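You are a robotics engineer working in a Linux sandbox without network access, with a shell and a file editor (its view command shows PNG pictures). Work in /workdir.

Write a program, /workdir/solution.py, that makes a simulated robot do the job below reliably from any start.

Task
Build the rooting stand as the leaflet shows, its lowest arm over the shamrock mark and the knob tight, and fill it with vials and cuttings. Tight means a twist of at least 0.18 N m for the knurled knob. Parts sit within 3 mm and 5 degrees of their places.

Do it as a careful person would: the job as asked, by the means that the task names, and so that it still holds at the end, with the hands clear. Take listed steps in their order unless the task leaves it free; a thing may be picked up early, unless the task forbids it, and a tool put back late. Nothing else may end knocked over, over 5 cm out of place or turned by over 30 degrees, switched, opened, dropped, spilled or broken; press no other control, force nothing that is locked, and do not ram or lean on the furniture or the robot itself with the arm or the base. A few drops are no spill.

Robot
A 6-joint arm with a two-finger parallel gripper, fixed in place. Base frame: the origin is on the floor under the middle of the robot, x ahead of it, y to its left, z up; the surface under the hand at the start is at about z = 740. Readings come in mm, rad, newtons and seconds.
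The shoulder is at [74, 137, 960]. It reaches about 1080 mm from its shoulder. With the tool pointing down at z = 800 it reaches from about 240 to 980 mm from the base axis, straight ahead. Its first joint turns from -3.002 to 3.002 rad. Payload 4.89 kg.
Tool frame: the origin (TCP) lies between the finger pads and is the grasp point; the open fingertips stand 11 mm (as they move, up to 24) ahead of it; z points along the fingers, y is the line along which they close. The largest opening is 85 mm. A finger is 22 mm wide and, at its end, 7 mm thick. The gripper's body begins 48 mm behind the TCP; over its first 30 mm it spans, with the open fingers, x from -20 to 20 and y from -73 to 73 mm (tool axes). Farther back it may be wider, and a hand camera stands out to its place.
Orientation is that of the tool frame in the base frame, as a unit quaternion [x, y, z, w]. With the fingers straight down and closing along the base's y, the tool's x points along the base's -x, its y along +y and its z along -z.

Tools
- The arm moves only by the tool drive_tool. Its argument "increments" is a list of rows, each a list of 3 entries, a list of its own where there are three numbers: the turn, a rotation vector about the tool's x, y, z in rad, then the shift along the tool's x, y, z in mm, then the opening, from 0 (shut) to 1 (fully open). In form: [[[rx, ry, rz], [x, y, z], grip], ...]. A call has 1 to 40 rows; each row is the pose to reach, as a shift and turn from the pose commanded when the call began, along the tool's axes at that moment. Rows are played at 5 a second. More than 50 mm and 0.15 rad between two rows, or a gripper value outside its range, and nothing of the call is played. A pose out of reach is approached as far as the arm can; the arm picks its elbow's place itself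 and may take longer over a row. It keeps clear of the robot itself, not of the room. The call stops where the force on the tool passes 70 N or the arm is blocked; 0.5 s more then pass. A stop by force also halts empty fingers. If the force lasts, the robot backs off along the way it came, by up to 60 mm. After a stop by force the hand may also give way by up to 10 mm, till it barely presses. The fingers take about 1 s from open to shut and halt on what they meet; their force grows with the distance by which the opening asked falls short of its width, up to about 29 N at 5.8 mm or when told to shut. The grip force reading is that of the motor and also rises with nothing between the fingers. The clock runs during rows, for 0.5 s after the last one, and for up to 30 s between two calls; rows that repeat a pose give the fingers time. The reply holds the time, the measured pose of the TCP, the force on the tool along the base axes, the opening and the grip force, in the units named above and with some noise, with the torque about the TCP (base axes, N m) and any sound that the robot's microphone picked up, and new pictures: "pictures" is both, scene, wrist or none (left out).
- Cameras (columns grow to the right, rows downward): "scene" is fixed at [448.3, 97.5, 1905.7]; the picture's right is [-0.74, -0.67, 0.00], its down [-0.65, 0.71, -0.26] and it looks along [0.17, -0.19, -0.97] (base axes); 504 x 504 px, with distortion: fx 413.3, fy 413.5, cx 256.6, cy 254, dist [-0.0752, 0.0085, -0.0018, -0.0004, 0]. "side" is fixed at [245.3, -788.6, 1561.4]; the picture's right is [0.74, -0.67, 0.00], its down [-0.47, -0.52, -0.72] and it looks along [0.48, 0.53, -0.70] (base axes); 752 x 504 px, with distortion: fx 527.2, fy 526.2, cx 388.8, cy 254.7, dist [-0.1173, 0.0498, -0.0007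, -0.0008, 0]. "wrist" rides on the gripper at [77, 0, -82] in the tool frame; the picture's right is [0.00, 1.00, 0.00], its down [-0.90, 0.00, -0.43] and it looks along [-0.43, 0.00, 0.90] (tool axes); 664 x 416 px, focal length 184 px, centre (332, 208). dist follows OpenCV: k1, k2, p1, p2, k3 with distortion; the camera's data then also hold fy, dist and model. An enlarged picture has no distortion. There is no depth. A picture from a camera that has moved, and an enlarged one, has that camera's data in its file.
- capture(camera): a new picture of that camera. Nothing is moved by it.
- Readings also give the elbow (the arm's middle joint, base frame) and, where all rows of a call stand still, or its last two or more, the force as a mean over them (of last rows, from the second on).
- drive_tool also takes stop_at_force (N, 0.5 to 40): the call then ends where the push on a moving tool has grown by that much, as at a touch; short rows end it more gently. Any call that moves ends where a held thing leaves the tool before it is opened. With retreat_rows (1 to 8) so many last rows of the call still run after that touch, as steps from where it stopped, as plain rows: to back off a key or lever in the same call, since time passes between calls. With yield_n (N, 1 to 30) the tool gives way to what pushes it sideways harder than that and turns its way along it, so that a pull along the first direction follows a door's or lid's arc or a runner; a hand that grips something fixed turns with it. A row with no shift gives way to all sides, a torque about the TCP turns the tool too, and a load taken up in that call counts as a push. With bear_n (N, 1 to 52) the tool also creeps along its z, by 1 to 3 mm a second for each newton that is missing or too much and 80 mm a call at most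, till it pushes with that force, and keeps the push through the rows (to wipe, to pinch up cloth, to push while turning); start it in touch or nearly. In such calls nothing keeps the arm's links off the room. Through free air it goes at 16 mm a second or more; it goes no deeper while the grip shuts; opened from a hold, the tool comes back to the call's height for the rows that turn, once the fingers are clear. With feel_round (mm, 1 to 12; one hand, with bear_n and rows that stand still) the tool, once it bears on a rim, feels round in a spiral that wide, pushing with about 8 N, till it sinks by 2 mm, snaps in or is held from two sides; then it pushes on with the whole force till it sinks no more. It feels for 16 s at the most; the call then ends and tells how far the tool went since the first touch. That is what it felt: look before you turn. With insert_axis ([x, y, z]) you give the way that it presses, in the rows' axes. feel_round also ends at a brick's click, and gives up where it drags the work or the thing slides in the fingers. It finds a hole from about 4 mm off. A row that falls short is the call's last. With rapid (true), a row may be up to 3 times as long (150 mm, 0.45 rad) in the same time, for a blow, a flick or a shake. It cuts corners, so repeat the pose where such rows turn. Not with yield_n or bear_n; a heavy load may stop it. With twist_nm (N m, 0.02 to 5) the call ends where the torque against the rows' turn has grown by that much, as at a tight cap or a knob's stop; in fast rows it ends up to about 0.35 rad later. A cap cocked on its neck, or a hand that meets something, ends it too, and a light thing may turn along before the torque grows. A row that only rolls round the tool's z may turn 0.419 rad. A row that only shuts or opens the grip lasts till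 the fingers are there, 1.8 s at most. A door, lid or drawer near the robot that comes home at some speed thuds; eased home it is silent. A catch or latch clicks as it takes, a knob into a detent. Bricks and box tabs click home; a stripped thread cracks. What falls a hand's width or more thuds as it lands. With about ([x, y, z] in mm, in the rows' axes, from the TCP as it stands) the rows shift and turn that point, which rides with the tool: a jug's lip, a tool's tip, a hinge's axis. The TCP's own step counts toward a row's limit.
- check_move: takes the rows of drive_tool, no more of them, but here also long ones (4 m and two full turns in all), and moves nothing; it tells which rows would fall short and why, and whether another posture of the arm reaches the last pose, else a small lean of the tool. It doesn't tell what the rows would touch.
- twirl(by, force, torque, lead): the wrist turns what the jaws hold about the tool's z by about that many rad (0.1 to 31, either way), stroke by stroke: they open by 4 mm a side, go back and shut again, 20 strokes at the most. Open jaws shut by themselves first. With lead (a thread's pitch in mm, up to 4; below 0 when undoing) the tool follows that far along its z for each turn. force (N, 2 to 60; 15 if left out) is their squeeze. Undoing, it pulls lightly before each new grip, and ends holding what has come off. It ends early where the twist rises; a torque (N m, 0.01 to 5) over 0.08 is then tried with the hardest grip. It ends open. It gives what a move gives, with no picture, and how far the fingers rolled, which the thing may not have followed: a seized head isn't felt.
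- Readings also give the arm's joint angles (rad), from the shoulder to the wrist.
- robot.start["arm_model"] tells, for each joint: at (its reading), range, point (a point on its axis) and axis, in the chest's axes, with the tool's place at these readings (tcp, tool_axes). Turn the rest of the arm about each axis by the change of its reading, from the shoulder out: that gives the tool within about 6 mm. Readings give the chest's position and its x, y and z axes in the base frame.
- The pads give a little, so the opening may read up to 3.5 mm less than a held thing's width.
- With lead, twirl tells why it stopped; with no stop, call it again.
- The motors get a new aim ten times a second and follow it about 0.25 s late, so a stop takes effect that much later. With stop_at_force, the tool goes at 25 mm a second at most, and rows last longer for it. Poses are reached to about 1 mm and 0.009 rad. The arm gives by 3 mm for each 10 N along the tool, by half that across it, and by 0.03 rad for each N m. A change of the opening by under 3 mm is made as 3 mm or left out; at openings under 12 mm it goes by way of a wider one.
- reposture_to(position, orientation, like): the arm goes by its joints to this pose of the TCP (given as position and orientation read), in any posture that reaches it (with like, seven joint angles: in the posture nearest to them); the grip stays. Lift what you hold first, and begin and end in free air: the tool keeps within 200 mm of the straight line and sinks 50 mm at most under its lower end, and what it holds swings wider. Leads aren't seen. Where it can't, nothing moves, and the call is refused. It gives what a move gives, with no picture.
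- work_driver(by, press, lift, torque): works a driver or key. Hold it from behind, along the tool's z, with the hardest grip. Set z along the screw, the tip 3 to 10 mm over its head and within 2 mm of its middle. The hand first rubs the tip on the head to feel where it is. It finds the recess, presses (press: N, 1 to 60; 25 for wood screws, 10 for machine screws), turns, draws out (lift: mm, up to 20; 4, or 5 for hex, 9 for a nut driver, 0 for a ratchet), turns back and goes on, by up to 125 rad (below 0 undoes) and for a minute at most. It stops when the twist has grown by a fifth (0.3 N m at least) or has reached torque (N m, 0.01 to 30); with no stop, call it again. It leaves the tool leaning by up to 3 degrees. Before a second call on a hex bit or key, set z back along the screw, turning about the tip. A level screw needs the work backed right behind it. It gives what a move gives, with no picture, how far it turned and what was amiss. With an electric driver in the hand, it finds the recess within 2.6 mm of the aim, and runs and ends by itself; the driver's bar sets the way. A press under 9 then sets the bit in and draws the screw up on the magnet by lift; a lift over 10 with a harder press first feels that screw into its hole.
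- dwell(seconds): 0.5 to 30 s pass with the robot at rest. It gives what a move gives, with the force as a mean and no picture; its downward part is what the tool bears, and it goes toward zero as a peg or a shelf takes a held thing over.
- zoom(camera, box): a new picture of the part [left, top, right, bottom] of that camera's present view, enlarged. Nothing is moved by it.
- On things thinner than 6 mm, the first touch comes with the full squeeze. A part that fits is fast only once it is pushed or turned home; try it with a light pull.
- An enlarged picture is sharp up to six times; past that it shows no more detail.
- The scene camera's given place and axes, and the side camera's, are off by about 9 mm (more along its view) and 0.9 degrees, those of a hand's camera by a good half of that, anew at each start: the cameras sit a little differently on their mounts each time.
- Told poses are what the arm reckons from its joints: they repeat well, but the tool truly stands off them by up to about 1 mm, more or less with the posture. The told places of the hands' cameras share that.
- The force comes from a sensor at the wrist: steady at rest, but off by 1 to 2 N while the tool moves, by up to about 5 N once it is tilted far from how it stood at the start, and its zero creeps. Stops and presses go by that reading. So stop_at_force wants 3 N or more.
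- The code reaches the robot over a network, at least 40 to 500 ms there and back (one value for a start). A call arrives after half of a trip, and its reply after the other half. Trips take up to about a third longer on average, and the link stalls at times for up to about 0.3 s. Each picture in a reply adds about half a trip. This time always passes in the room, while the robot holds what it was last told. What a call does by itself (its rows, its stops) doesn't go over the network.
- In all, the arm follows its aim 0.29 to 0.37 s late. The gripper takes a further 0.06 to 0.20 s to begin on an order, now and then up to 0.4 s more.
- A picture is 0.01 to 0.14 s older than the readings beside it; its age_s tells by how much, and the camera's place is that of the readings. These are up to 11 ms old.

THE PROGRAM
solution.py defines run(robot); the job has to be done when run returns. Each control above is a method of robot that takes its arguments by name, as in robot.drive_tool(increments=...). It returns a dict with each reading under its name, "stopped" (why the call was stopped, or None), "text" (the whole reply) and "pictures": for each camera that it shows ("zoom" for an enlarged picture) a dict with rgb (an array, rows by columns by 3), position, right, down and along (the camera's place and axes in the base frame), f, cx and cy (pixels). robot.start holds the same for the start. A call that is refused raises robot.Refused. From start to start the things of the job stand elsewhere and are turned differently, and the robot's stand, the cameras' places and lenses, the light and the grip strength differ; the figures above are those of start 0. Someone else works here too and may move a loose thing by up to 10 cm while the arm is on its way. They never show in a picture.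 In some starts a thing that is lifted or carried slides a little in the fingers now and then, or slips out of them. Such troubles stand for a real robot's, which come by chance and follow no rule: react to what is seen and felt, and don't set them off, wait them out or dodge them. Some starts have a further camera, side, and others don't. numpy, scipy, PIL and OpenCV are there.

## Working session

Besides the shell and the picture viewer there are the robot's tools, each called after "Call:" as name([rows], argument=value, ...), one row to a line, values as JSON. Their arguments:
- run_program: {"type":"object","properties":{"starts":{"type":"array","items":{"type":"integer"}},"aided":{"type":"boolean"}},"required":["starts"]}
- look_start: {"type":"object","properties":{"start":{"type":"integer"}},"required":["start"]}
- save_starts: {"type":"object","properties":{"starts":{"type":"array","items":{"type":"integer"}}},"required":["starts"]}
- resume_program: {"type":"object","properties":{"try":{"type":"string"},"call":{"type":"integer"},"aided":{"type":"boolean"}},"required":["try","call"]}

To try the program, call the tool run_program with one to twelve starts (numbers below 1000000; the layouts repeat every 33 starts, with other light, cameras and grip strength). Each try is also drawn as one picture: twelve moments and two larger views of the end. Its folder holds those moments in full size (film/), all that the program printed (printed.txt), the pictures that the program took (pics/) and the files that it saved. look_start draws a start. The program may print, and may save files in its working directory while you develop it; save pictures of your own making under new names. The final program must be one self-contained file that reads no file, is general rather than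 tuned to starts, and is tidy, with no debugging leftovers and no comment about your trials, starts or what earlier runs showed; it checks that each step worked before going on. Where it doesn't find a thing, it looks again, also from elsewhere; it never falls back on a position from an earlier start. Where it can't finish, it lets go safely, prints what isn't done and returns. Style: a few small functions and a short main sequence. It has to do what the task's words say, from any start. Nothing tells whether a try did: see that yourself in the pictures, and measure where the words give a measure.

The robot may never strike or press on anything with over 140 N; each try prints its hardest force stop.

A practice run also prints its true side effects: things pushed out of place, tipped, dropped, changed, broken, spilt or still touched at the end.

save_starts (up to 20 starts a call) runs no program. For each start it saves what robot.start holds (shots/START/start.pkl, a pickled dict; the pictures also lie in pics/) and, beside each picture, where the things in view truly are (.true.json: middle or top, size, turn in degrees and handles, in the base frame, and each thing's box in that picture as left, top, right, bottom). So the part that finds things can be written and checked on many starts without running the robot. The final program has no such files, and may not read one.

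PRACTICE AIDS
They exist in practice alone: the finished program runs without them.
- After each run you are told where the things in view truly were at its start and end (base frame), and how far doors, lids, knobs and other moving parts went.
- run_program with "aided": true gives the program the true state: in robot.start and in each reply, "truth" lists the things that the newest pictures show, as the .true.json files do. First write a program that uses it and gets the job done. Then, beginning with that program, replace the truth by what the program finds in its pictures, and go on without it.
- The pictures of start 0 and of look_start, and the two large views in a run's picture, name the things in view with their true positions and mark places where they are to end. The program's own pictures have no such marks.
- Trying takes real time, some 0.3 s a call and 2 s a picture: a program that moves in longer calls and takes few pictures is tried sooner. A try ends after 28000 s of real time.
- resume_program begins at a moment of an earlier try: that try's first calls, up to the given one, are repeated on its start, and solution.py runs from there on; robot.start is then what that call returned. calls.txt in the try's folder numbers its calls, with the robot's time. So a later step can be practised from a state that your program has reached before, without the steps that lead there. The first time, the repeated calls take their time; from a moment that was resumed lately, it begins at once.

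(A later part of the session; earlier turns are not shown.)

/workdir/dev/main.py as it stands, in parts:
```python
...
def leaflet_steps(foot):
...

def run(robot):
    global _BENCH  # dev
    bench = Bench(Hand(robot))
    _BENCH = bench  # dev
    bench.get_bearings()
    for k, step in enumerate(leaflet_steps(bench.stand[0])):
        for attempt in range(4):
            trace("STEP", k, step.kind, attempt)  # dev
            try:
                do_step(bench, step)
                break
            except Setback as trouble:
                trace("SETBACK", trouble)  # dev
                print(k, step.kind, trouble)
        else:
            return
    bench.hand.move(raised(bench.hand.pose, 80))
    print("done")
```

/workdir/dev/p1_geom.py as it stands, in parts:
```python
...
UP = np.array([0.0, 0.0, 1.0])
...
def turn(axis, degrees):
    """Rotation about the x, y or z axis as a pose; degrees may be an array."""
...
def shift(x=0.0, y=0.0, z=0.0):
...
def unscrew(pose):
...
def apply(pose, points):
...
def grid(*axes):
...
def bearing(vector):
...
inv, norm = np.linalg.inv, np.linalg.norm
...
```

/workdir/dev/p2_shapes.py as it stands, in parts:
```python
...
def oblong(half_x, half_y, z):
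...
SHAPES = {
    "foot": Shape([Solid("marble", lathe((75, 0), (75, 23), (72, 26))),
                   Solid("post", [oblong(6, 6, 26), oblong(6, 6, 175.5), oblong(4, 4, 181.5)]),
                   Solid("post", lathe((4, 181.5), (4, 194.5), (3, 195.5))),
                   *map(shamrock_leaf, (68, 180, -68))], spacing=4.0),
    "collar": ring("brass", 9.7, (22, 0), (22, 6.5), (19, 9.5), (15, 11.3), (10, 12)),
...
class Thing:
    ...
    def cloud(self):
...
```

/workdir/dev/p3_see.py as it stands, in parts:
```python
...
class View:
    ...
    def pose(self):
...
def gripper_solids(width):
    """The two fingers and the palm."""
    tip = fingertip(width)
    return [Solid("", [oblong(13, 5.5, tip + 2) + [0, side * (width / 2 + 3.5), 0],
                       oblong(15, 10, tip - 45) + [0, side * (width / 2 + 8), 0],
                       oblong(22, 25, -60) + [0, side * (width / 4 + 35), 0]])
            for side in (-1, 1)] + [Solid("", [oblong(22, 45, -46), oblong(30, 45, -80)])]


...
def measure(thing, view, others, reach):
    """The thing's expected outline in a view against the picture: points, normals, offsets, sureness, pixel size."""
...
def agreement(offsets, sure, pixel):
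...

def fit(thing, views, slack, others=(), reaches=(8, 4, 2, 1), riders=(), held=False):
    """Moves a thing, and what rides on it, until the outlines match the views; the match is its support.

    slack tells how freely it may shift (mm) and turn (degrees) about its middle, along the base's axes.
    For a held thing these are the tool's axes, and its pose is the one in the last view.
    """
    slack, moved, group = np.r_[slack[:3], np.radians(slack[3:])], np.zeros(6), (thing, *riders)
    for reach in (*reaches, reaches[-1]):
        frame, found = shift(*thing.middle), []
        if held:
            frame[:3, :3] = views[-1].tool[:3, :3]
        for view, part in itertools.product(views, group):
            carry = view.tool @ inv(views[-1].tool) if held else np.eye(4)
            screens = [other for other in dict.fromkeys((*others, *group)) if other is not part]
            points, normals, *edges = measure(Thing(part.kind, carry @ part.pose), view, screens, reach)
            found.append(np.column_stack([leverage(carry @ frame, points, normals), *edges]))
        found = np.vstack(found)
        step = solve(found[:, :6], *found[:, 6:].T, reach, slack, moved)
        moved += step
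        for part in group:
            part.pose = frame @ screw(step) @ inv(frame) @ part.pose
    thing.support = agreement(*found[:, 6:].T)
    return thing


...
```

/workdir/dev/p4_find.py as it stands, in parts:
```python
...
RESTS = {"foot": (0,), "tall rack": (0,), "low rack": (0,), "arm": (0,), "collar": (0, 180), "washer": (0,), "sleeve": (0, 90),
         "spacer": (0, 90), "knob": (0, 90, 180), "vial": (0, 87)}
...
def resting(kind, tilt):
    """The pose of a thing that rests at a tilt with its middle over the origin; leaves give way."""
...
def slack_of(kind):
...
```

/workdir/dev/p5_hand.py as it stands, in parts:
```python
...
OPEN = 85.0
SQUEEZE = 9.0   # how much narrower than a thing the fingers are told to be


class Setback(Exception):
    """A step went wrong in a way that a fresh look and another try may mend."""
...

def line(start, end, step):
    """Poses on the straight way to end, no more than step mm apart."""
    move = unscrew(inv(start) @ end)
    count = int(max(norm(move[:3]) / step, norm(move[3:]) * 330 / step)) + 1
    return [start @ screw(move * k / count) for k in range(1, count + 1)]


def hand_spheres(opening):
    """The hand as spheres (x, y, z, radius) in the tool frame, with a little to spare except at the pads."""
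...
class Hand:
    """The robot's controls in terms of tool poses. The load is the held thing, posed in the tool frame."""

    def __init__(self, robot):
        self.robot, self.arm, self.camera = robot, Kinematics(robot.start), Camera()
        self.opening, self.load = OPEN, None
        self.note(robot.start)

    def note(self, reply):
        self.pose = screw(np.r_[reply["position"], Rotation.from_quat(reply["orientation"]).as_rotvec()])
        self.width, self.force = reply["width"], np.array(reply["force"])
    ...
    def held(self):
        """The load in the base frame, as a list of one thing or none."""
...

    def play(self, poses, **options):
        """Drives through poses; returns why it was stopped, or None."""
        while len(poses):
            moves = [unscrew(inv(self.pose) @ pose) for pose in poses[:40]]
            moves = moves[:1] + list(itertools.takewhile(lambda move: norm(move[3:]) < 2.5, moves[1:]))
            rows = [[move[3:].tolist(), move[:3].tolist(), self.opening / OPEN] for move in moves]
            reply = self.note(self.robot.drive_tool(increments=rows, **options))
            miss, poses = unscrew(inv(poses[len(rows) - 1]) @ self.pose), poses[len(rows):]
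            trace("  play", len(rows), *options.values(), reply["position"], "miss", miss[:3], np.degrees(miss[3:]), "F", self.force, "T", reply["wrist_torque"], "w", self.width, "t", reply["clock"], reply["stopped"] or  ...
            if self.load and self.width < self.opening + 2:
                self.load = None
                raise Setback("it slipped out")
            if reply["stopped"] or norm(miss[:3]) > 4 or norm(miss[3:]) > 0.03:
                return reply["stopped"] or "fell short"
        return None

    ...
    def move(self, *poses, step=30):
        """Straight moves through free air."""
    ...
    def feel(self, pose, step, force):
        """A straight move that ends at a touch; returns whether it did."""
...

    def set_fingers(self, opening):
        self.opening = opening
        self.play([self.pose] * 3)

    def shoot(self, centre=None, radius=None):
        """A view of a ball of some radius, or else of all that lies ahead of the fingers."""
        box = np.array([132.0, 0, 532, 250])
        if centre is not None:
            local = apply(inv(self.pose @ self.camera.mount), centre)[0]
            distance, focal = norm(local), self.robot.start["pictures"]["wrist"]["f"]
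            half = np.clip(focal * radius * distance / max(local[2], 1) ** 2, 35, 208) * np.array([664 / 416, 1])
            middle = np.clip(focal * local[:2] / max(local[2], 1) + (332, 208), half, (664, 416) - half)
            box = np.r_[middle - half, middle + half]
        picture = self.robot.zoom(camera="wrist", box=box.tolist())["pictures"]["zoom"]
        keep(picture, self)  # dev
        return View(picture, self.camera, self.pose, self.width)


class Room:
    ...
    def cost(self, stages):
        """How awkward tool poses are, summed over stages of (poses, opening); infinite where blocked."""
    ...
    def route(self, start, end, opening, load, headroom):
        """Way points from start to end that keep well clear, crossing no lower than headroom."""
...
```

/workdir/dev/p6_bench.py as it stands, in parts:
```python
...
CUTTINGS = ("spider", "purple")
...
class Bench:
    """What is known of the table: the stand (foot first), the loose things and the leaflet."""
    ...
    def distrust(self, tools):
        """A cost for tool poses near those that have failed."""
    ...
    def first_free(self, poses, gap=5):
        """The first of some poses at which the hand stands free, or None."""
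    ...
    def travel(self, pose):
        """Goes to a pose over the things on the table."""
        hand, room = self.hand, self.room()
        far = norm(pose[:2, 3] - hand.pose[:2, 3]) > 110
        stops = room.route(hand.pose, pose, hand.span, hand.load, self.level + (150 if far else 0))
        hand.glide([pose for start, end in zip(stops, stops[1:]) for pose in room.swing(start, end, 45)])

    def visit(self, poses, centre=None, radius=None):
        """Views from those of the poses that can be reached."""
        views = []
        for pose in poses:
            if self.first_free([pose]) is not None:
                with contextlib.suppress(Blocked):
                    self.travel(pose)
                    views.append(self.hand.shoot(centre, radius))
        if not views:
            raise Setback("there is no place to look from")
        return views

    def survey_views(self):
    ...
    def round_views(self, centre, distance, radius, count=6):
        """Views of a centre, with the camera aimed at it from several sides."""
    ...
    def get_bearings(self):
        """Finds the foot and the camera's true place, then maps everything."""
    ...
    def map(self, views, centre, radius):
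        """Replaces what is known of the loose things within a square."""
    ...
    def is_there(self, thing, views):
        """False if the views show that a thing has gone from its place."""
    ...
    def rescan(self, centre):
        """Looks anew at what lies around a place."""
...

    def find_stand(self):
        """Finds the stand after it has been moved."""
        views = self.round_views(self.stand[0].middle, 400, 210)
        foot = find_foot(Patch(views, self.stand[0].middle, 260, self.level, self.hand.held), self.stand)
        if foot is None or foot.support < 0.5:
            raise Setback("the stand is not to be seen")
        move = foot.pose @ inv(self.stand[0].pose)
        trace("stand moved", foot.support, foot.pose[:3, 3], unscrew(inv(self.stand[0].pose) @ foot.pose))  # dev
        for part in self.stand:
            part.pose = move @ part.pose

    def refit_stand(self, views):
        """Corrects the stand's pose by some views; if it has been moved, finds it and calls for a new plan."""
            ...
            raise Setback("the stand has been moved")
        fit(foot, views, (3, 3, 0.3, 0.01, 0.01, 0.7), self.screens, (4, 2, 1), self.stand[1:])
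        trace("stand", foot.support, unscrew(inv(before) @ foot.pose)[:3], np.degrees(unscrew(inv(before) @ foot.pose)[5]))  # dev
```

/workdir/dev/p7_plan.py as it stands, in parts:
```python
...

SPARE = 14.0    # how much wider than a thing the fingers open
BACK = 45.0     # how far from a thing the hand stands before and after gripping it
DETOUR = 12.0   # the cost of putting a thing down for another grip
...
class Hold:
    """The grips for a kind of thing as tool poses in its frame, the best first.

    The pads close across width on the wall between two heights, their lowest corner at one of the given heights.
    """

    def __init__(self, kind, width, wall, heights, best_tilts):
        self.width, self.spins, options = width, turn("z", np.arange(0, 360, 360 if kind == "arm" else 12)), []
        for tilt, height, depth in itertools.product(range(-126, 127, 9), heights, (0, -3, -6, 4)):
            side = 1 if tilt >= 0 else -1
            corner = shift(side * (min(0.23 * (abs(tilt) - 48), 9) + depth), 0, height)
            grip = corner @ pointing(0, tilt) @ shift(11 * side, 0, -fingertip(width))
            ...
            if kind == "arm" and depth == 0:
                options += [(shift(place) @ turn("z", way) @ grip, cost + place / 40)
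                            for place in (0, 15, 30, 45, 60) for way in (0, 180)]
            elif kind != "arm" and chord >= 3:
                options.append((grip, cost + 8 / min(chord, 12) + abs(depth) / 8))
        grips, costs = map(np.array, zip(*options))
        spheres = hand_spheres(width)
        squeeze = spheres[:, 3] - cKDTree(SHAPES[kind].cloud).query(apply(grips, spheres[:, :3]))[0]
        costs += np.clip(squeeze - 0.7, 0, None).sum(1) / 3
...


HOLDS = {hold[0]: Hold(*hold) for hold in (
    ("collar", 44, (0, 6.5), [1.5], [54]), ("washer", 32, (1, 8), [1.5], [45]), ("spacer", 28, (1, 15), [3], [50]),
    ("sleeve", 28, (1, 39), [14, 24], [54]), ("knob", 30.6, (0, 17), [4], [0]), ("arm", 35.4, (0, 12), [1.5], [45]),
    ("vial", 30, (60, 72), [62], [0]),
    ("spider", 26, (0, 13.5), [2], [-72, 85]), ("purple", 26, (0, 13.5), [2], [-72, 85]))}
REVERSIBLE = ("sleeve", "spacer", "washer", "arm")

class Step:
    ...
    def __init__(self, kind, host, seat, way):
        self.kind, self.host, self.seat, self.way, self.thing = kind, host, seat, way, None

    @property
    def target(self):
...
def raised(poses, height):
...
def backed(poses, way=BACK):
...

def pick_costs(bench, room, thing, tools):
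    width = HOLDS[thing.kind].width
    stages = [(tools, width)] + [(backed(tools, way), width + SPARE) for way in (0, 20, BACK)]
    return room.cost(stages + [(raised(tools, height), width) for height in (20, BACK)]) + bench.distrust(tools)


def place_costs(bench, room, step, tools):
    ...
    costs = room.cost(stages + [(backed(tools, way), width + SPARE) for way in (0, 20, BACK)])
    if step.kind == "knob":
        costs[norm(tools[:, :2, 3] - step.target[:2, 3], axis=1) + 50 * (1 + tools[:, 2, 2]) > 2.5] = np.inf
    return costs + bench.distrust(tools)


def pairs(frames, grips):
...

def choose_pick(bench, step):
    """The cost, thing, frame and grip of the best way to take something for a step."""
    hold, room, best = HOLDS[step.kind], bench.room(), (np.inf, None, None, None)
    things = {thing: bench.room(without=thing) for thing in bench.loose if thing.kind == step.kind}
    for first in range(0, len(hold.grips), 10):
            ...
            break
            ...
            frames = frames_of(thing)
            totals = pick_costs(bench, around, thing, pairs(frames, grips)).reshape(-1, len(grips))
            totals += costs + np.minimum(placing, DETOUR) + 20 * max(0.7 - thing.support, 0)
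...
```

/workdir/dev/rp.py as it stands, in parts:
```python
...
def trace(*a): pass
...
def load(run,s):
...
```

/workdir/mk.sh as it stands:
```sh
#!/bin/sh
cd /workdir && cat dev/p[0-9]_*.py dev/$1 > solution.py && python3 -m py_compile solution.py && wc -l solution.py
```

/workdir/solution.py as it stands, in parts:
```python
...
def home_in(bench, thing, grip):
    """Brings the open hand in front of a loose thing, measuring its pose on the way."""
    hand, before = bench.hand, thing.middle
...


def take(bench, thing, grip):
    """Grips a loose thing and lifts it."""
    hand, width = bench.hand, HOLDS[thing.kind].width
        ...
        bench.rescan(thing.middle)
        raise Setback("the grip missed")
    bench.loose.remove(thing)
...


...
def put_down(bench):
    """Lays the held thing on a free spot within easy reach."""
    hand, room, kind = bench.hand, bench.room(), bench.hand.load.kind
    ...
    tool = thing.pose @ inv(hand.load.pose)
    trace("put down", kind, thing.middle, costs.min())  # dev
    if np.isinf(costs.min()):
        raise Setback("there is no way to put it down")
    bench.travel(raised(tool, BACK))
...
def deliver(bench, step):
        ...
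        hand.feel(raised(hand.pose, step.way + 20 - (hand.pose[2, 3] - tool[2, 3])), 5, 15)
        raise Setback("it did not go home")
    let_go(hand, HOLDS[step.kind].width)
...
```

```bash
cd /workdir && python3 - <<'E'
def sub(f,*pairs):
    s=open(f).read()
    for a,b in pairs:
        assert s.count(a)==1,(f,a,s.count(a)); s=s.replace(a,b)
    open(f,'w').write(s)
sub('dev/p3_see.py',
('''oblong(13, 5.5, tip + 2) + [0, side * (width / 2 + 3.5), 0],
                       oblong(15, 10, tip - 45) + [0, side * (width / 2 + 8), 0],
                       oblong(22, 25, -60) + [0, side * (width / 4 + 35), 0]])''','''oblong(13, 5, tip + 2) + [0, side * (width / 2 + 4.2), 0],
                       oblong(15, 10, tip - 45) + [0, side * (width / 2 + 9.2), 0],
                       oblong(22, 25, -60) + [0, side * (width / 4 + 36), 0]])'''),
('''def fit(thing, views, slack,''','''def support(thing, view, others):
    """From 0 to 1: how well one view shows a thing where it is thought to be."""
    return agreement(*measure(thing, view, [other for other in others if other is not thing], 1.5)[2:])


def fit(thing, views, slack,'''))
sub('dev/p5_hand.py',
('''The load is the held thing, posed in the tool frame."""''','''

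    The load is the held thing, posed in the tool frame; lost is a thing that has left the fingers, where it did so.
    """'''),
('''in terms of tool poses. 
''','''in terms of tool poses.
'''),
("self.opening, self.load = OPEN, None","self.opening, self.load, self.lost = OPEN, None, None"),
('''    def play(self, poses, **options):''','''    def drive(self, moves, **options):
        rows = [[move[3:].tolist(), move[:3].tolist(), self.opening / OPEN] for move in moves]
        return self.note(self.robot.drive_tool(increments=rows, **options))

    def play(self, poses, **options):'''),
('''            rows = [[move[3:].tolist(), move[:3].tolist(), self.opening / OPEN] for move in moves]
            reply = self.note(self.robot.drive_tool(increments=rows, **options))
            miss, poses = unscrew(inv(poses[len(rows) - 1]) @ self.pose), poses[len(rows):]
            trace("  play", len(rows),''','''            reply = self.drive(moves, **options)
            miss, poses = unscrew(inv(poses[len(moves) - 1]) @ self.pose), poses[len(moves):]
            trace("  play", len(moves),'''),
('''                self.load = None
                raise Setback("it slipped out")
            if reply["stopped"] or norm(miss[:3]) > 4 or norm(miss[3:]) > 0.03:
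                return reply["stopped"] or "fell short"
''','''                self.unload()
                raise Setback("it slipped out")
            if reply["stopped"]:
                return reply["stopped"]
            if norm(miss[:3]) > 4 or norm(miss[3:]) > 0.03:
                self.drive([miss * min(1, 40 / norm(miss[:3]), 0.12 / norm(miss[3:]))] * 2)
                return "fell short"
'''),
('''    def set_fingers(self, opening):''','''    def unload(self):
        """Gives up the load; the fingers open with the next move."""
        self.lost, self.load, self.opening = self.held[0], None, min(self.opening + SQUEEZE + SPARE, OPEN)

    def set_fingers(self, opening):'''),
('''    def shoot(self, centre=None, radius=None):
        """A view of a ball of some radius, or else of all that lies ahead of the fingers."""
        box = np.array([132.0, 0, 532, 250])
        if centre is not None:
            local = apply(inv(self.pose @ self.camera.mount), centre)[0]
            distance, focal = norm(local), self.robot.start["pictures"]["wrist"]["f"]
            half = np.clip(focal * radius * distance / max(local[2], 1) ** 2, 35, 208) * np.array([664 / 416, 1])
            middle = np.clip(focal * local[:2] / max(local[2], 1) + (332, 208), half, (664, 416) - half)
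            box = np.r_[middle - half, middle + half]
''','''    def shoot(self, centre=None, radius=None, fingers=False):
        """A view of a ball of some radius and perhaps of what the fingers hold, or else of all that lies ahead."""
        box, size = np.array([132.0, 0, 532, 250]), np.array([664, 416])
        if centre is not None:
            corners, focal = [], self.robot.start["pictures"]["wrist"]["f"]
            for middle, reach in [(centre, radius)] + [(apply(self.pose, 14 * UP)[0], 38)] * fingers:
                local = apply(inv(self.pose @ self.camera.mount), middle)[0]
                depth = max(local[2], 1)
                corners += [focal * (local[:2] + side * reach * norm(local) / depth) / depth for side in (-1, 1)]
            half = size / 2 * np.clip((np.ptp(corners, axis=0) / size).max(), 1 / 6, 1)
            middle = np.clip((np.min(corners, 0) + np.max(corners, 0) + size) / 2, half, size - half)
            box = np.r_[middle - half, middle + half]
'''),
("SQUEEZE = 9.0   # how much narrower than a thing the fingers are told to be\n","SQUEEZE = 9.0   # how much narrower than a thing the fingers are told to be\nSPARE = 14.0    # how much wider than a thing they open\n"))
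sub('dev/p6_bench.py',
('''        """Goes to a pose over the things on the table."""
        hand, room = self.hand, self.room()
        far = norm(pose[:2, 3] - hand.pose[:2, 3]) > 110
        stops = room.route(hand.pose, pose, hand.span, hand.load, self.level + (150 if far else 0))
''','''        """Goes to a pose; a long way leads over whatever may have been put on the table meanwhile."""
        hand, room = self.hand, self.room()
        hang = max([55] + [hand.pose[2, 3] - thing.cloud[:, 2].min() for thing in hand.held])
        tallest = SHAPES["foot" if len(self.stand) == 1 else "vial"].high[2]
        far = norm(pose[:2, 3] - hand.pose[:2, 3]) > 110
        stops = room.route(hand.pose, pose, hand.span, hand.load, self.level + (tallest + hang + 20) * far)
'''),
('''    def visit(self, poses, centre=None, radius=None):''','''    def visit(self, poses, *aim):'''),
("views.append(self.hand.shoot(centre, radius))","views.append(self.hand.shoot(*aim))"),
('''    def find_stand(self):''','''    def survey(self):
        """Looks anew at the whole table."""
        views = self.survey_views()
        if not self.is_there(self.stand[0], views):
            self.find_stand()
        self.map(views, self.centre, 720)

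    def find_stand(self):'''),
('''        fit(foot, views, (3, 3, 0.3, 0.01, 0.01, 0.7), self.screens, (4, 2, 1), self.stand[1:])
''','''        clamped = any(part.kind == "knob" for part in self.stand)
        firm = [part for part in self.stand[1:] if part.kind not in CUTTINGS and (clamped or part.kind != "arm")]
        fit(foot, views, (3, 3, 0.3, 0.01, 0.01, 0.7), self.screens, (4, 2, 1), firm)
        for part in set(self.stand[1:]) - set(firm):
            part.pose = foot.pose @ inv(before) @ part.pose
'''))
sub('dev/p7_plan.py',
("SPARE = 14.0    # how much wider than a thing the fingers open\n",""),
('''    The pads close across width on the wall between two heights, their lowest corner at one of the given heights.
    """

    def __init__(self, kind, width, wall, heights, best_tilts):
        self.width, self.spins, options = width, turn("z", np.arange(0, 360, 360 if kind == "arm" else 12)), []
''','''    The pads close across width on the wall between two heights, their lowest corner at one of the given heights.
    Grips that are askew only serve to fetch an arm closer.
    """

    def __init__(self, kind, width, wall, heights, best_tilts, spare=SPARE, askew=False):
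        self.width, self.opening, self.askew, options = width, width + spare, askew, []
        self.spins = turn("z", np.arange(0, 360, 360 if kind == "arm" else 12))
'''),
('''                options += [(shift(place) @ turn("z", way) @ grip, cost + place / 40)
                            for place in (0, 15, 30, 45, 60) for way in (0, 180)]
''','''                places, skews = ((15, 37, 60), (-45, -30, -15, 15, 30, 45)) if askew else ((0, 15, 30, 45, 60), (0,))
                options += [(shift(place) @ turn("z", way + skew) @ grip, cost + (abs(skew) / 5 or place / 40))
                            for place, skew, way in itertools.product(places, skews, (0, 180))]
'''),
("spheres = hand_spheres(width)\n","spheres = hand_spheres(self.opening if askew else width)\n"),
('''REVERSIBLE =''','''REVERSIBLE ='''),
('''HOLDS = {hold[0]: Hold(*hold) for hold in (
    ("collar", 44, (0, 6.5), [1.5], [54]), ("washer", 32, (1, 8), [1.5], [45]), ("spacer", 28, (1, 15), [3], [50]),
    ("sleeve", 28, (1, 39), [14, 24], [54]), ("knob", 30.6, (0, 17), [4], [0]), ("arm", 35.4, (0, 12), [1.5], [45]),
    ("vial", 30, (60, 72), [62], [0]),
    ("spider", 26, (0, 13.5), [2], [-72, 85]), ("purple", 26, (0, 13.5), [2], [-72, 85]))}
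''','''GRIPS = {"collar": (44, (0, 6.5), [1.5], [54]), "washer": (31.6, (1, 8), [1.5], [45]),
         "spacer": (28, (1, 15), [3], [50]), "sleeve": (28, (1, 39), [14, 24], [54]),
         "knob": (31.6, (0, 17), [6], [0]), "arm": (35.6, (0, 12), [1.5], [45]), "vial": (30, (60, 72), [62], [0]),
         "spider": (26, (0, 13.5), [2], [-72, 85]), "purple": (26, (0, 13.5), [2], [-72, 85])}
HOLDS = {kind: Hold(kind, *grip) for kind, grip in GRIPS.items()}
'''),
('''def pick_costs(bench, room, thing, tools):
    width = HOLDS[thing.kind].width
    stages = [(tools, width)] + [(backed(tools, way), width + SPARE) for way in (0, 20, BACK)]
    return room.cost(stages + [(raised(tools, height), width) for height in (20, BACK)]) + bench.distrust(tools)
''','''def holds_for(kind):
    """The usual grips, then those of last resort."""
    yield HOLDS[kind]
    yield Hold(kind, *GRIPS[kind], spare=6)
    if kind == "arm":
        yield Hold(kind, *GRIPS[kind], spare=49, askew=True)


def pick_costs(bench, room, hold, tools):
    stages = [(tools, hold.width)] + [(backed(tools, way), hold.opening) for way in (0, 20, BACK)]
    return room.cost(stages + [(raised(tools, height), hold.width) for height in (20, BACK)]) + bench.distrust(tools)
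'''),
('''    if step.kind == "knob":
        costs[norm(tools[:, :2, 3] - step.target[:2, 3], axis=1) + 50 * (1 + tools[:, 2, 2]) > 2.5] = np.inf
''','''    if step.kind == "knob":
        costs[(norm(tools[:, :2, 3] - step.target[:2, 3], axis=1) > 2.5) | (tools[:, 2, 2] > -0.997)] = np.inf
'''),
('''def choose_pick(bench, step):
    """The cost, thing, frame and grip of the best way to take something for a step."""
    hold, room, best = HOLDS[step.kind], bench.room(), (np.inf, None, None, None)
''','''def choose_pick(bench, step, hold):
    """The cost, thing, frame and grip of the best way to take something for a step."""
    room, best = bench.room(), (np.inf, None, None, None)
'''),
("pick_costs(bench, around, thing, pairs","pick_costs(bench, around, hold, pairs"))
E
cat > dev/p8_act.py <<'E'


# ---------------------------------------------------------------- handling things

TWIST = 0.24    # N m, for the knob
PITCH = 2.0


def home_in(bench, thing, grip):
    """Brings the open hand in front of a loose thing, measuring its pose on the way."""
    hand, before, views = bench.hand, thing.middle, []
    front = backed(thing.pose @ grip)
    hover = bench.first_free([raised(backed(front, back), rise) for rise, back in ((80, 0), (50, 40), (0, 80), (0, 40))])
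    near = [other for other in bench.loose if other.kind not in CUTTINGS and norm(other.middle - before) < 120]
    for stop, radius, reaches in ((hover, 120, (6, 3, 1)), (None, thing.shape.radius + 10, (4, 2, 1))):
        bench.travel(backed(thing.pose @ grip) if stop is None else stop)
        views.append(hand.shoot(thing.middle, radius))
        fit(thing, views, slack_of(thing.kind), bench.things, reaches)
        trace("homing", thing.support, support(thing, views[-1], bench.things), thing.middle - before, [other.kind for other in near if not bench.is_there(other, views[-1:])])  # dev
        if (support(thing, views[-1], bench.things) < 0.3 or norm(thing.middle - before) > 8
                or not all(bench.is_there(other, views[-1:]) for other in near)):
            bench.rescan(before)
            raise Setback("things are not where they were")


def take(bench, thing, grip, hold):
    """Grips a loose thing and lifts it."""
    hand = bench.hand
    bench.failed.append(thing.pose @ grip)
    hand.opening = hold.opening
    home_in(bench, thing, grip)
    tool = thing.pose @ grip
    hand.move(backed(tool, 30))
    hand.feel(tool, 4, 5)
    if norm(hand.pose[:3, 3] - tool[:3, 3]) < 3:
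        hand.set_fingers(hold.width - SQUEEZE)
    if not -4.5 < hand.width - hold.width < (30 if hold.askew else 3):
        hand.set_fingers(hold.opening)
        hand.move(backed(hand.pose), step=10)
        bench.rescan(thing.middle)
        raise Setback("the grip missed")
    bench.loose.remove(thing)
    hand.load = Thing(thing.kind, inv(hand.pose) @ thing.pose)
    if hold.askew:
        middle = shift(grip[0, 3])
        hand.load.pose = hand.load.pose @ middle @ turn("z", (bearing(grip[:2, 1]) % 180) - 90) @ inv(middle)
    hand.feel(raised(hand.pose, BACK), 5, 12)
    bench.failed.pop()


def fetch(bench, step):
    """Takes up a thing for a step."""
    for hold in holds_for(step.kind):
        _, thing, frame, grip = choose_pick(bench, step, hold)
        if thing is not None:
            thing.pose = frame
            take(bench, thing, grip, hold)
            return put_down(bench) if hold.askew else None
    bench.survey()
    raise Setback("none is to be seen or reached")


def let_go(hand):
    if hand.load:
        hand.unload()
    hand.set_fingers(hand.opening)
    hand.move(backed(hand.pose), step=10)


def put_down(bench):
    """Lays the held thing on a free spot within easy reach."""
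    hand, room, kind = bench.hand, bench.room(), bench.hand.load.kind
    clear = room.tree.query(bench.spots)[0]
    spots = bench.spots[np.argsort(abs(norm(bench.spots - hand.arm.shoulder, axis=1) - 600) - 2 * np.minimum(clear, 130))]
    frames, costs = [], []
    for (k, tilt), drop in itertools.product(enumerate(RESTS.get(kind, (83,))), (0, 4, 8)):
        spins = HOLDS[kind].spins if tilt % 180 else np.eye(4)[None]
        frames.append(pairs(pairs(shift(*spots[:40:8].T), turn("z", np.arange(0, 360, 30))),
                            raised(resting(kind, tilt), drop) @ spins))
        costs += [3 * k + drop] * len(frames[-1])
    frames = np.vstack(frames)
    costs = costs + pick_costs(bench, room, HOLDS[kind], frames @ inv(hand.load.pose))
    trace("put down", kind, frames[costs.argmin()][:3, 3], costs.min())  # dev
    if np.isinf(costs.min()):
        raise Setback("there is no way to put it down")
    tool = frames[costs.argmin()] @ inv(hand.load.pose)
    bench.travel(raised(tool, BACK))
    hand.feel(raised(tool, -12), 3, 4)
    let_go(hand)


def measure_load(bench, views):
    """Corrects the held thing's pose in the fingers, where it may have slid or swung."""
    hand = bench.hand
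    start, = hand.held

    def refit(pose, slack, reaches):
        return fit(Thing(start.kind, pose), views, slack, reaches=reaches, held=True)

    best = refit(start.pose, (2, 0.3, 2, 0.5, 2, 0.5), (3, 2, 1))
    narrow = best.support  # dev
    if best.support < 0.6:
        guesses = [refit(shift(z=-drop) @ hand.pose @ turn("y", swing) @ hand.load.pose, (5, 0.5, 5, 2, 12, 2), (8, 4, 2, 1))
                   for drop, swing in ((0, 0), (7, 0), (0, -15), (0, 15))]
        best = max([best, *guesses], key=lambda guess: guess.support + 0.12 * (guess is best))
    change = unscrew(inv(hand.pose) @ best.pose @ inv(hand.load.pose))  # dev
    trace("load", narrow, best.support, (inv(hand.pose) @ best.pose - hand.load.pose)[:3, 3], np.degrees(change[3:]))  # dev
    if best.support > 0.3:
        hand.load.pose = inv(hand.pose) @ best.pose


def seating(bench, step):
    """The best tool pose that puts the held thing on its seat, or None."""
    tools = step.target @ HOLDS[step.kind].spins @ inv(bench.hand.load.pose)
    costs = place_costs(bench, bench.room(), step, tools) + 0.1 * (3 - (tools[:, :3, :3] * bench.hand.pose[:3, :3]).sum((1, 2)))
    return tools[costs.argmin()] if np.isfinite(costs.min()) else None


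def line_up(bench, step, tool):
    """Carries the held thing over its seat and measures both."""
    hand, foot, host = bench.hand, bench.stand[0], step.host.thing
    rise = max(part.cloud[:, 2].max() for part in bench.stand) + 20 - Thing(step.kind, step.target).cloud[:, 2].min()
    if rise > step.way + 35 and bench.first_free([raised(tool, rise)]) is not None:
        bench.travel(raised(tool, rise))
        bench.refit_stand([hand.shoot(foot.middle, 130)])
    entry = apply(step.target, UP * (step.way + SHAPES[step.kind].low[2] - 30))[0]
    sides = [bench.first_free([raised(tool, step.way + up) @ shift(0, side, -20) for up in (20, 45, 70, 110)], 15)
             for side in (-45, 45)]
    views = bench.visit([pose for pose in sides if pose is not None] or [raised(tool, step.way + 30)], entry, 75, True)
    bench.refit_stand(views)
    if host is not foot:
        before = host.pose  # dev
        fit(host, views, (1.5, 1.5, 0.5, 0.5, 0.5, 1.5), bench.screens, (3, 2, 1))
        trace("host", host.support, unscrew(inv(before) @ host.pose)[:3], np.degrees(unscrew(inv(before) @ host.pose)[3:]))  # dev
    measure_load(bench, views)


def slide_home(hand, tool, way):
    """Lowers the held thing to the pose that seats it, giving way to what it rubs on; tells whether it got there."""
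    idle, aside = hand.force, np.zeros(3)
    for force in (5, 5, 7, 9, 11):
        height = hand.pose[2, 3] - tool[2, 3]
        stops = [(way + 4, 5), (max(min(height, way - 26), 6), 2), (6, 5), (-2.5, 1.5)]
        path = [hand.pose]
        for end, pace in stops:
            if end < height:
                path += line(path[-1], shift(*aside) @ raised(tool, end), pace)
        hand.play(path[1:], stop_at_force=force)
        if hand.pose[2, 3] - tool[2, 3] < 2:
            break
        aside = (hand.pose[:3, 3] - tool[:3, 3] + 0.15 * (hand.force - idle)) * (1, 1, 0)
        hand.play([shift(*aside) @ raised(tool, hand.pose[2, 3] - tool[2, 3] + 1)] * 2)
    trace("slid", hand.pose[:3, 3] - tool[:3, 3], hand.force - idle)  # dev
    return hand.pose[2, 3] - tool[2, 3] < 3


def screw_home(hand, tool, way):
    """Sets the knob on the stud and turns it until it is tight; tells whether it got on."""
    hand.feel(raised(tool, way + 4), 4, 4)
    hand.feel(raised(tool, way - 8), 1, 4)
    if hand.pose[2, 3] - tool[2, 3] > way + 4:
        return False
    hand.unload()
    for _ in range(8):
        reply = hand.note(hand.robot.twirl(by=31, force=20, torque=TWIST, lead=PITCH))
        trace("twirl", reply["text"].split("chest axes")[-1][50:].replace("\n", " | "), hand.pose[:3, 3] - tool[:3, 3])  # dev
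        if "torque" in str(reply["stopped"]):
            return True
        if hand.pose[2, 3] < tool[2, 3] - 1:
            hand.move(raised(hand.pose, tool[2, 3] + 3 - hand.pose[2, 3]))
    let_go(hand)
    raise Unfinished("the knob does not get tight")


def deliver(bench, step):
    """Puts the held thing on its seat, or else down on the table for another grip."""
    hand, tool = bench.hand, seating(bench, step)
    if tool is not None:
        line_up(bench, step, tool)
        tool = seating(bench, step)
    if tool is None or step.misses == 2:
        step.misses = 0
        return put_down(bench)
    step.misses += 1
    bench.travel(raised(tool, step.way + 22))
    if not (screw_home if step.kind == "knob" else slide_home)(hand, tool, step.way):
        bench.failed.append(tool)
        hand.feel(raised(hand.pose, step.way + 25 - (hand.pose[2, 3] - tool[2, 3])), 5, 15)
        raise Setback("it did not go home")
    let_go(hand)


def is_seated(bench, step, views):
    """Whether the views show the step's thing at its seat."""
    thing = fit(Thing(step.kind, step.target), views, (1.5, 1.5, 2, 3, 3, 3), bench.things, (4, 2, 1))
    off = unscrew(inv(step.target) @ thing.pose)
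    trace("seated", step.kind, len(views), thing.support, off[:3], np.degrees(off[3:]))  # dev
    return thing.support > 0.35 and norm(off[:3]) < 4


def account_for(bench, step):
    """Finds the thing that has left the fingers: on its seat, or else on the table."""
    hand, seated = bench.hand, Thing(step.kind, step.target)
    aim = seated.middle, seated.shape.radius + 20
    if norm((hand.lost.middle - seated.middle)[:2]) < 25:
        if is_seated(bench, step, [hand.shoot(*aim)]):
            step.thing = seated
        else:
            bench.stand.append(seated)
            try:
                views = bench.round_views(seated.middle, 240, 70, 4)
            finally:
                bench.stand.remove(seated)
            step.thing = seated if is_seated(bench, step, views) else None
    if step.thing:
        bench.stand.append(seated)
    else:
        bench.rescan(hand.lost.middle)
    hand.lost = None


def do_step(bench, step):
    hand, trouble = bench.hand, None
    for _ in range(10):
        trace("STEP", len(bench.stand) - 1, step.kind, _)  # dev
        try:
            if not hand.load and not hand.lost:
                fetch(bench, step)
            if hand.load:
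                deliver(bench, step)
            account_for(bench, step)
        except Setback as setback:
            trouble = setback
            trace("SETBACK", trouble)  # dev
            print(len(bench.stand) - 1, step.kind, trouble)  # dev
        if step.thing:
            return
    raise Unfinished(f"{step.kind}: {trouble}")
E
python3 - <<'E'
import os; os.chdir('/workdir')
def sub(f,*pairs):
    s=open(f).read()
    for a,b in pairs:
        assert s.count(a)==1,(f,a,s.count(a)); s=s.replace(a,b)
    open(f,'w').write(s)
sub('dev/p5_hand.py',('''def line(start, end, step):''','''class Unfinished(Exception):
    """The job cannot be finished."""


def line(start, end, step):'''))
sub('dev/p7_plan.py',('''        self.kind, self.host, self.seat, self.way, self.thing = kind, host, seat, way, None
''','''        self.kind, self.host, self.seat, self.way = kind, host, seat, way
        self.thing, self.misses = None, 0
'''))
s=open('dev/main.py').read()
s=s[:s.index('def run(')]
open('dev/p9_job.py','w').write(s.rstrip('\n')+'\n')
open('dev/main.py','w').write('''

def run(robot):
    global _BENCH  # dev
    bench = Bench(Hand(robot))
    _BENCH = bench  # dev
    bench.get_bearings()
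    try:
        for step in leaflet_steps(bench.stand[0]):
            do_step(bench, step)
        print("done")
    except Unfinished as reason:
        print("Not finished:", reason)
    bench.survey_views()
''')
E
cat > dev/sub.py <<'E'
def sub(f,*pairs):
    f='/workdir/dev/'+f; s=open(f).read()
    for a,b in pairs:
        assert s.count(a)==1,(f,a,s.count(a)); s=s.replace(a,b)
    open(f,'w').write(s)
E
./mk.sh main.py; grep -n "twirl" runs/013_start7/calls.txt | cut -c1-150; tail -2 runs/013_start2/calls.txt | cut -c1-150; grep -n "twirl" runs/013_start2/calls.txt | cut -c1-150
```

```text
1420 solution.py
283:283 715.1 s twirl
284:284 782.6 s twirl
285:285 831.2 s twirl
298 797.0 s twirl
299 798.5 s drive_tool
296:296 681.2 s twirl
297:297 747.9 s twirl
298:298 797.0 s twirl
```

```bash
cd /workdir && cat > dev/main_resume.py <<'E'


def run(robot):
    global _BENCH
    import glob, json, os
    run_, s, done = json.load(open('/workdir/dev/resume.json'))
    R = []
    with open(f'/workdir/runs/{run_:03d}_start{s}/views.pkl', 'rb') as f:
        while True:
            try: R.append(pickle.load(f))
            except EOFError: break
    first = pickle.load(open(f'/workdir/shots/{s}/start.pkl', 'rb'))
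    class Proxy:
        start = {**first, **{k: v for k, v in robot.start.items() if k in ('position', 'orientation', 'width', 'force')}}
        def __getattr__(self, k): return getattr(robot, k)
    bench = _BENCH = Bench(Hand(Proxy())); hand = bench.hand; st = R[-1]['state']
    hand.camera.mount, hand.camera.grey = R[-1]['mount'], R[-1]['grey']; bench.level = st['level']
    bench.stand, bench.loose, bench.boards = ([Thing(k, p) for k, p in st[key]] for key in ('stand', 'loose', 'boards'))
    for t in bench.things: t.support = .8
    g = np.stack(grid(np.arange(-250, 251, 30), np.arange(-250, 251, 30), [0]), -1); bench.spots = g + bench.centre
    bench.stand = bench.stand[:1]; steps = leaflet_steps(bench.stand[0])
    for step in steps[:done]:
        step.thing = Thing(step.kind, step.target); bench.stand.append(step.thing)
    hand.opening = hand.width; hand.move(backed(hand.pose), step=10)
    trace('knob', is_seated(bench, steps[10], [hand.shoot(steps[10].thing.middle, 40)]))
    try:
        for step in steps[done:]:
            do_step(bench, step)
        print("done")
    except Unfinished as reason:
        print("Not finished:", reason)
    bench.round_views(bench.stand[0].middle + 40 * UP, 330, 160)
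E
echo '[13,7,11]' > dev/resume.json; ./mk.sh main_resume.py
```

```text
1438 solution.py
```

Call:
resume_program(try="013_start7", call=285)

```text
start 7: the program ran to its end; ended at 1435 s after 258 calls; force stops 0; side effects: rs cutting0 broken; rs cutting2 broken; picture: runs/014_start7/film.png
truly, at the start (base frame, mm): marble foot middle [310.0, 432.0, 838.0], turned -74.0 degrees; foot collar middle [473.0, 651.0, 746.0], turned 151.0 degrees; long sleeve middle [73.0, 591.0, 760.0], turned 179.0 degrees; oak arm middle [40.0, 729.0, 746.0], turned 137.0 degrees; spacer ring middle [528.0, 612.0, 748.0], turned -177.0 degrees; oak arm middle [213.0, 684.0, 746.0], turned -8.0 degrees; spacer ring middle [333.0, 882.0, 748.0], turned 75.0 degrees; oak arm middle [371.0, 786.0, 746.0], turned -61.0 degrees; spacer ring middle [327.0, 650.0, 748.0], turned -101.0 degrees; oak arm middle [189.0, 926.0, 746.0], turned -92.0 degrees; top washer middle [385.0, 570.0, 744.0], turned -106.0 degrees; blue vial middle [481.0, 487.0, 776.0], turned -49.0 degrees; spider plantlet middle [890.0, 257.0, 753.0], turned -126.0 degrees; blue vial middle [473.0, 210.0, 776.0], turned -106.0 degrees; purple cutting middle [484.0, 408.0, 757.0], turned 160.0 degrees; blue vial middle [548.0, 501.0, 776.0], turned 149.0 degrees
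truly, at the end (base frame, mm): marble foot middle [310.0, 432.0, 838.0], turned -74.0 degrees; foot collar middle [310.0, 433.0, 772.0], turned -88.0 degrees; long sleeve middle [311.0, 433.0, 798.0], turned 154.0 degrees; oak arm middle [321.0, 397.0, 852.0], turned -74.0 degrees; spacer ring middle [310.0, 432.0, 894.0], turned -166.0 degrees; oak arm middle [274.0, 422.0, 824.0], turned -164.0 degrees; spacer ring middle [311.0, 433.0, 838.0], turned -97.0 degrees; oak arm middle [346.0, 443.0, 880.0], turned 16.0 degrees; spacer ring middle [311.0, 433.0, 866.0], turned 10.0 degrees; oak arm middle [300.0, 468.0, 908.0], turned 106.0 degrees; top washer middle [311.0, 433.0, 918.0], turned 163.0 degrees; blue vial middle [239.0, 411.0, 806.0], turned -102.0 degrees; spider plantlet middle [893.0, 257.0, 753.0], turned -128.0 degrees; blue vial middle [383.0, 454.0, 862.0], turned -100.0 degrees; purple cutting middle [484.0, 408.0, 757.0], turned 160.0 degrees; blue vial middle [290.0, 505.0, 890.0], turned 153.0 degrees
15 spider the grip missed
15 spider the grip missed
15 spider the grip missed
15 spider the grip missed
15 spider the grip missed
15 spider the grip missed
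15 spider things are not where they were
15 spider the grip missed
15 spider the grip missed
15 spider things are not where they were
Not finished: spider: things are not where they were
```

```bash
cd /workdir && grep -v "view \|  play" runs/014_start7/trace.txt | cut -c1-220 | head -60; awk '/STEP 15 spider 0/,/STEP 15 spider 2/' runs/014_start7/trace.txt | cut -c1-250 | grep -v " map "
```

```text
1087 seated knob 1 0.00 [0.0, 0.0, 0.0] [-0.0, -0.0, -0.0]
1087 knob False
1087 STEP 11 vial 0
1089 choice vial [481.0, 487.0, 776.0] cost 1.41 grip 1.15 place 0.26 tilt 9 at [-2.0, 0.0, 87.0]
1093 homing 0.86 0.87 [0.02, -0.07, -0.0] []
1095 homing 0.88 0.87 [-0.16, -0.03, -0.02] []
1110 stand 0.77 [0.38, 1.05, -0.14] -0.32
1120 stand 0.79 [-0.26, -0.03, -0.18] 0.10
1120 host 0.94 [-0.02, 0.1, -0.14] [-0.04, -0.02, -0.03]
1120 load 0.70 0.70 [-0.17, -0.29, 0.34] [0.21, -0.03, 0.03]
1136 slid [0.35, 0.31, 1.16] [-0.3, 0.4, 0.7]
1143 seated vial 1 0.64 [0.08, -0.03, 0.12] [-0.13, -0.23, -0.08]
1143 STEP 12 vial 0
1145 choice vial [745.0, 437.0, 776.0] cost 1.17 grip 0.80 place 0.37 tilt 0 at [-0.0, 0.0, 86.0]
1148 homing 0.73 0.73 [0.14, 0.04, -0.0] []
1150 homing 0.71 0.64 [0.21, -0.02, -0.05] []
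1166 stand 0.79 [-0.5, 0.01, -0.12] -0.14
1174 stand 0.82 [-0.02, 0.05, -0.21] 0.26
1174 host 0.94 [-0.18, 0.13, -0.14] [-0.09, 0.08, 0.01]
1174 load 0.83 0.83 [-0.85, -0.41, 0.34] [0.06, -0.61, 0.01]
1196 slid [0.13, -0.04, 1.03] [-0.3, -0.3, 1.3]
1203 seated vial 1 0.79 [0.03, -0.11, 0.34] [-0.56, 0.31, 0.02]
1203 STEP 13 vial 0
1204 choice vial [473.0, 211.0, 776.0] cost 1.14 grip 0.80 place 0.34 tilt 0 at [-0.0, 0.0, 86.0]
1207 homing 0.80 0.79 [-0.48, -0.56, 0.0] []
1209 homing 0.74 0.67 [-0.26, -0.51, -0.03] []
1221 stand 0.85 [-0.19, -0.51, 0.0] -0.25
1229 stand 0.91 [0.02, 0.1, -0.16] 0.06
1229 host 0.95 [-0.26, 0.22, 0.04] [-0.01, 0.04, -0.18]
1229 load 0.86 0.86 [-0.55, -0.03, 0.93] [0.03, -0.25, -0.0]
1253 slid [0.42, 0.13, 0.26] [0.3, -0.2, 1.2]
1261 seated vial 1 0.79 [-0.08, 0.12, 0.35] [-0.06, 0.81, -0.15]
1261 STEP 14 vial 0
1262 choice vial [548.0, 501.0, 776.0] cost 1.14 grip 0.80 place 0.34 tilt 0 at [-0.0, 0.0, 86.0]
1265 homing 0.80 0.79 [-0.34, -0.55, -0.0] []
1268 homing 0.79 0.78 [-0.28, -0.45, -0.08] []
1284 stand 0.82 [0.66, 1.38, 0.03] 0.01
1293 stand 0.59 [-0.28, -0.27, 0.12] 0.03
1293 host 0.71 [-0.02, 0.12, 0.05] [-0.01, -0.1, -0.16]
1293 load 0.75 0.75 [-1.18, 0.27, 0.62] [-0.0, -0.44, -0.0]
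1310 slid [0.84, 0.77, 0.28] [0.3, 0.2, 1.8]
1317 seated vial 1 0.84 [0.54, -1.88, 0.12] [-0.65, -0.1, -0.09]
1317 STEP 15 spider 0
1317 choice spider [557.0, 191.0, 755.0] cost 2.01 grip 1.07 place 0.85 tilt -63 at [13.0, 0.0, 23.0]
1322 homing 0.94 0.94 [-0.82, -0.47, 0.29] []
1324 homing 0.92 0.90 [-0.64, -0.52, 1.11] []
1349 map [[tall rack [721.0, 276.0, 760.0] 0.80] [low rack [647.0, 350.0, 755.0] 0.80] [spider [555.0, 191.0, 754.0] 0.79]]
1349 SETBACK the grip missed
1349 STEP 15 spider 1
1349 choice spider [891.0, 256.0, 755.0] cost 2.36 grip 0.88 place 1.47 tilt 81 at [-14.0, 0.0, 17.0]
1353 homing 0.92 0.93 [-0.88, 0.15, -0.14] []
1355 homing 0.91 0.89 [-0.77, -0.0, 0.27] []
1382 map [[tall rack [721.0, 276.0, 760.0] 0.80] [purple [850.0, 402.0, 757.0] 0.92] [spider [892.0, 256.0, 753.0] 0.81]]
1382 SETBACK the grip missed
1382 STEP 15 spider 2
1383 choice spider [555.0, 191.0, 754.0] cost 2.37 grip 1.33 place 0.85 tilt 63 at [-13.0, 0.0, 23.0]
1389 homing 0.96 0.96 [2.9, -3.76, -4.04] []
1391 homing 0.90 0.90 [2.85, -3.77, -2.37] []
1413 map [[tall rack [721.0, 276.0, 760.0] 0.80] [low rack [647.0, 350.0, 755.0] 0.80] [spider [555.0, 191.0, 754.0] 0.77]]
1413 SETBACK the grip missed
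1317 STEP 15 spider 0
1317 choice spider [557.0, 191.0, 755.0] cost 2.01 grip 1.07 place 0.85 tilt -63 at [13.0, 0.0, 23.0]
1320   play 21 [505.30 293.50 1034.50] miss [0.69, -0.59, -1.7] [0.23, 0.27, 0.13] F [0.2, 1.4, 0.1] T [-0.19 0.05 -0.05] w 40.00 t 1012.50  
1321   play 12 [543.80 209.00 889.30] miss [-0.5, 0.36, 0.39] [-0.07, -0.1, -0.17] F [0.9, 0.8, 0.7] T [-0.06 0.13 -0.05] w 40.00 t 1015.90  
1322 view 25
1322 homing 0.94 0.94 [-0.82, -0.47, 0.29] []
1323   play 6 [544.40 208.00 810.80] miss [0.17, -0.23, -0.27] [0.16, 0.04, 0.3] F [0.8, 1.1, 0.4] T [-0.13 0.11 -0.06] w 40.00 t 1018.50  
1324 view 26
1324 homing 0.92 0.90 [-0.64, -0.52, 1.11] []
1325   play 3 [550.80 203.90 797.40] miss [0.07, -0.14, 0.32] [-0.18, -0.19, -0.12] F [0.0, 0.7, -0.1] T [-0.10 0.01 -0.01] w 40.00 t 1020.60  
1327   play 8 5 [554.40 193.80 769.90] miss [0.11, 0.63, -0.17] [0.03, 0.21, -0.07] F [0.9, 0.9, 0.7] T [-0.09 0.15 -0.05] w 40.00 t 1023.20  
1329   play 3 [554.40 193.80 770.10] miss [0.07, 0.02, -0.19] [-0.0, 0.0, 0.0] F [0.4, 1.4, 0.8] T [-0.16 0.08 -0.03] w 19.60 t 1025.90  
1331   play 3 [554.40 193.80 770.10] miss [-0.0, 0.0, 0.0] [-0.0, 0.0, 0.0] F [1.0, 0.8, 0.8] T [-0.07 0.17 -0.06] w 40.00 t 1027.80  
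1333   play 7 [547.40 208.50 811.80] miss [-0.32, 0.42, 0.24] [-0.0, 0.0, 0.0] F [1.2, 0.6, -0.4] T [-0.11 0.14 -0.08] w 40.00 t 1030.20  
1335   play 20 [524.70 122.40 909.40] miss [-0.53, 0.37, 0.02] [-0.23, 0.06, -0.17] F [0.6, -0.1, 0.6] T [-0.01 0.07 0.02] w 40.00 t 1035.40  
1337   play 15 [539.30 70.90 978.00] miss [-0.03, -0.24, 0.07] [-0.14, -0.06, 0.19] F [-0.1, 0.3, 0.8] T [-0.11 -0.01 -0.03] w 40.00 t 1039.40  
1338 view 27
1340   play 12 [528.10 269.20 993.20] miss [0.31, -0.24, 0.51] [0.12, -0.22, 0.25] F [0.2, -0.1, 0.0] T [0.01 0.00 0.00] w 40.00 t 1043.30  
1341 view 28
1343   play 16 [478.40 162.50 994.00] miss [-0.48, -0.61, -0.29] [0.02, -0.11, -0.29] F [0.4, -0.1, -0.1] T [0.03 0.06 0.00] w 40.00 t 1048.00  
1344 view 29
1346   play 16 [584.10 112.30 993.10] miss [-0.01, -0.28, 0.61] [-0.22, -0.12, 0.09] F [0.1, 0.2, 0.3] T [-0.04 0.01 0.01] w 40.00 t 1052.70  
1347 view 30
1349 SETBACK the grip missed
1349 STEP 15 spider 1
1349 choice spider [891.0, 256.0, 755.0] cost 2.36 grip 0.88 place 1.47 tilt 81 at [-14.0, 0.0, 17.0]
1352   play 13 [889.60 256.40 895.40] miss [-0.75, 0.05, -1.03] [0.09, 0.18, -0.01] F [0.5, -0.6, 0.4] T [0.08 0.06 0.00] w 40.00 t 1059.20  
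1353 view 31
1353 homing 0.92 0.93 [-0.88, 0.15, -0.14] []
1355   play 6 [887.40 259.40 814.40] miss [-0.02, -0.62, -0.36] [0.18, 0.07, -0.29] F [0.0, 0.1, 0.4] T [-0.01 -0.02 0.02] w 40.00 t 1061.90  
1355 view 32
1355 homing 0.91 0.89 [-0.77, -0.0, 0.27] []
1357   play 4 [891.00 264.10 798.50] miss [0.19, 0.06, 0.3] [-0.0, -0.18, 0.28] F [0.1, 0.1, 0.1] T [-0.02 0.00 0.00] w 40.00 t 1064.20  
1358   play 8 5 [888.70 259.60 769.40] miss [0.14, -0.04, -0.16] [-0.03, -0.25, -0.2] F [0.2, -0.1, 0.7] T [0.03 0.01 -0.01] w 40.00 t 1066.80  
1361   play 3 [888.60 259.70 769.80] miss [-0.13, 0.04, -0.4] [0.03, 0.11, 0.01] F [0.3, 0.1, 0.9] T [0.00 0.05 -0.01] w 19.90 t 1069.60  
1363   play 3 [888.60 259.70 769.80] miss [0.0, 0.0, -0.0] [0.0, -0.0, -0.0] F [0.2, -0.1, 0.4] T [0.03 0.02 -0.01] w 40.90 t 1071.80  
1364   play 7 [891.60 266.20 813.80] miss [-0.26, 0.66, 0.43] [0.0, -0.0, -0.0] F [0.4, 0.5, 0.1] T [-0.06 0.05 -0.03] w 40.90 t 1074.20  
1367   play 21 [861.30 193.90 917.10] miss [-0.45, 0.94, 0.11] [0.22, -0.06, 0.11] F [-0.4, -0.3, 0.3] T [0.03 -0.06 -0.02] w 40.90 t 1079.50  
1370   play 17 [865.80 137.20 978.10] miss [0.0, 0.48, -0.04] [0.11, 0.21, -0.07] F [0.0, 0.1, 0.0] T [0.00 -0.01 0.01] w 40.90 t 1083.80  
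1371 view 33
1373   play 16 [798.20 306.90 984.60] miss [0.26, 0.06, 0.88] [0.27, -0.14, 0.16] F [0.5, 0.1, -0.3] T [-0.02 0.04 -0.01] w 40.90 t 1088.50  
1374 view 34
1375   play 10 [809.70 233.70 994.00] miss [0.13, 0.38, -0.29] [0.0, 0.0, -0.01] F [0.8, 0.3, 0.5] T [-0.04 0.10 0.00] w 40.90 t 1092.00  
1376 view 35
1379   play 16 [912.60 175.70 993.90] miss [-0.04, -0.28, -0.19] [-0.16, -0.02, 0.14] F [0.0, 0.4, -0.6] T [-0.08 -0.01 0.00] w 40.90 t 1096.70  
1380 view 36
1382 SETBACK the grip missed
1382 STEP 15 spider 2
```

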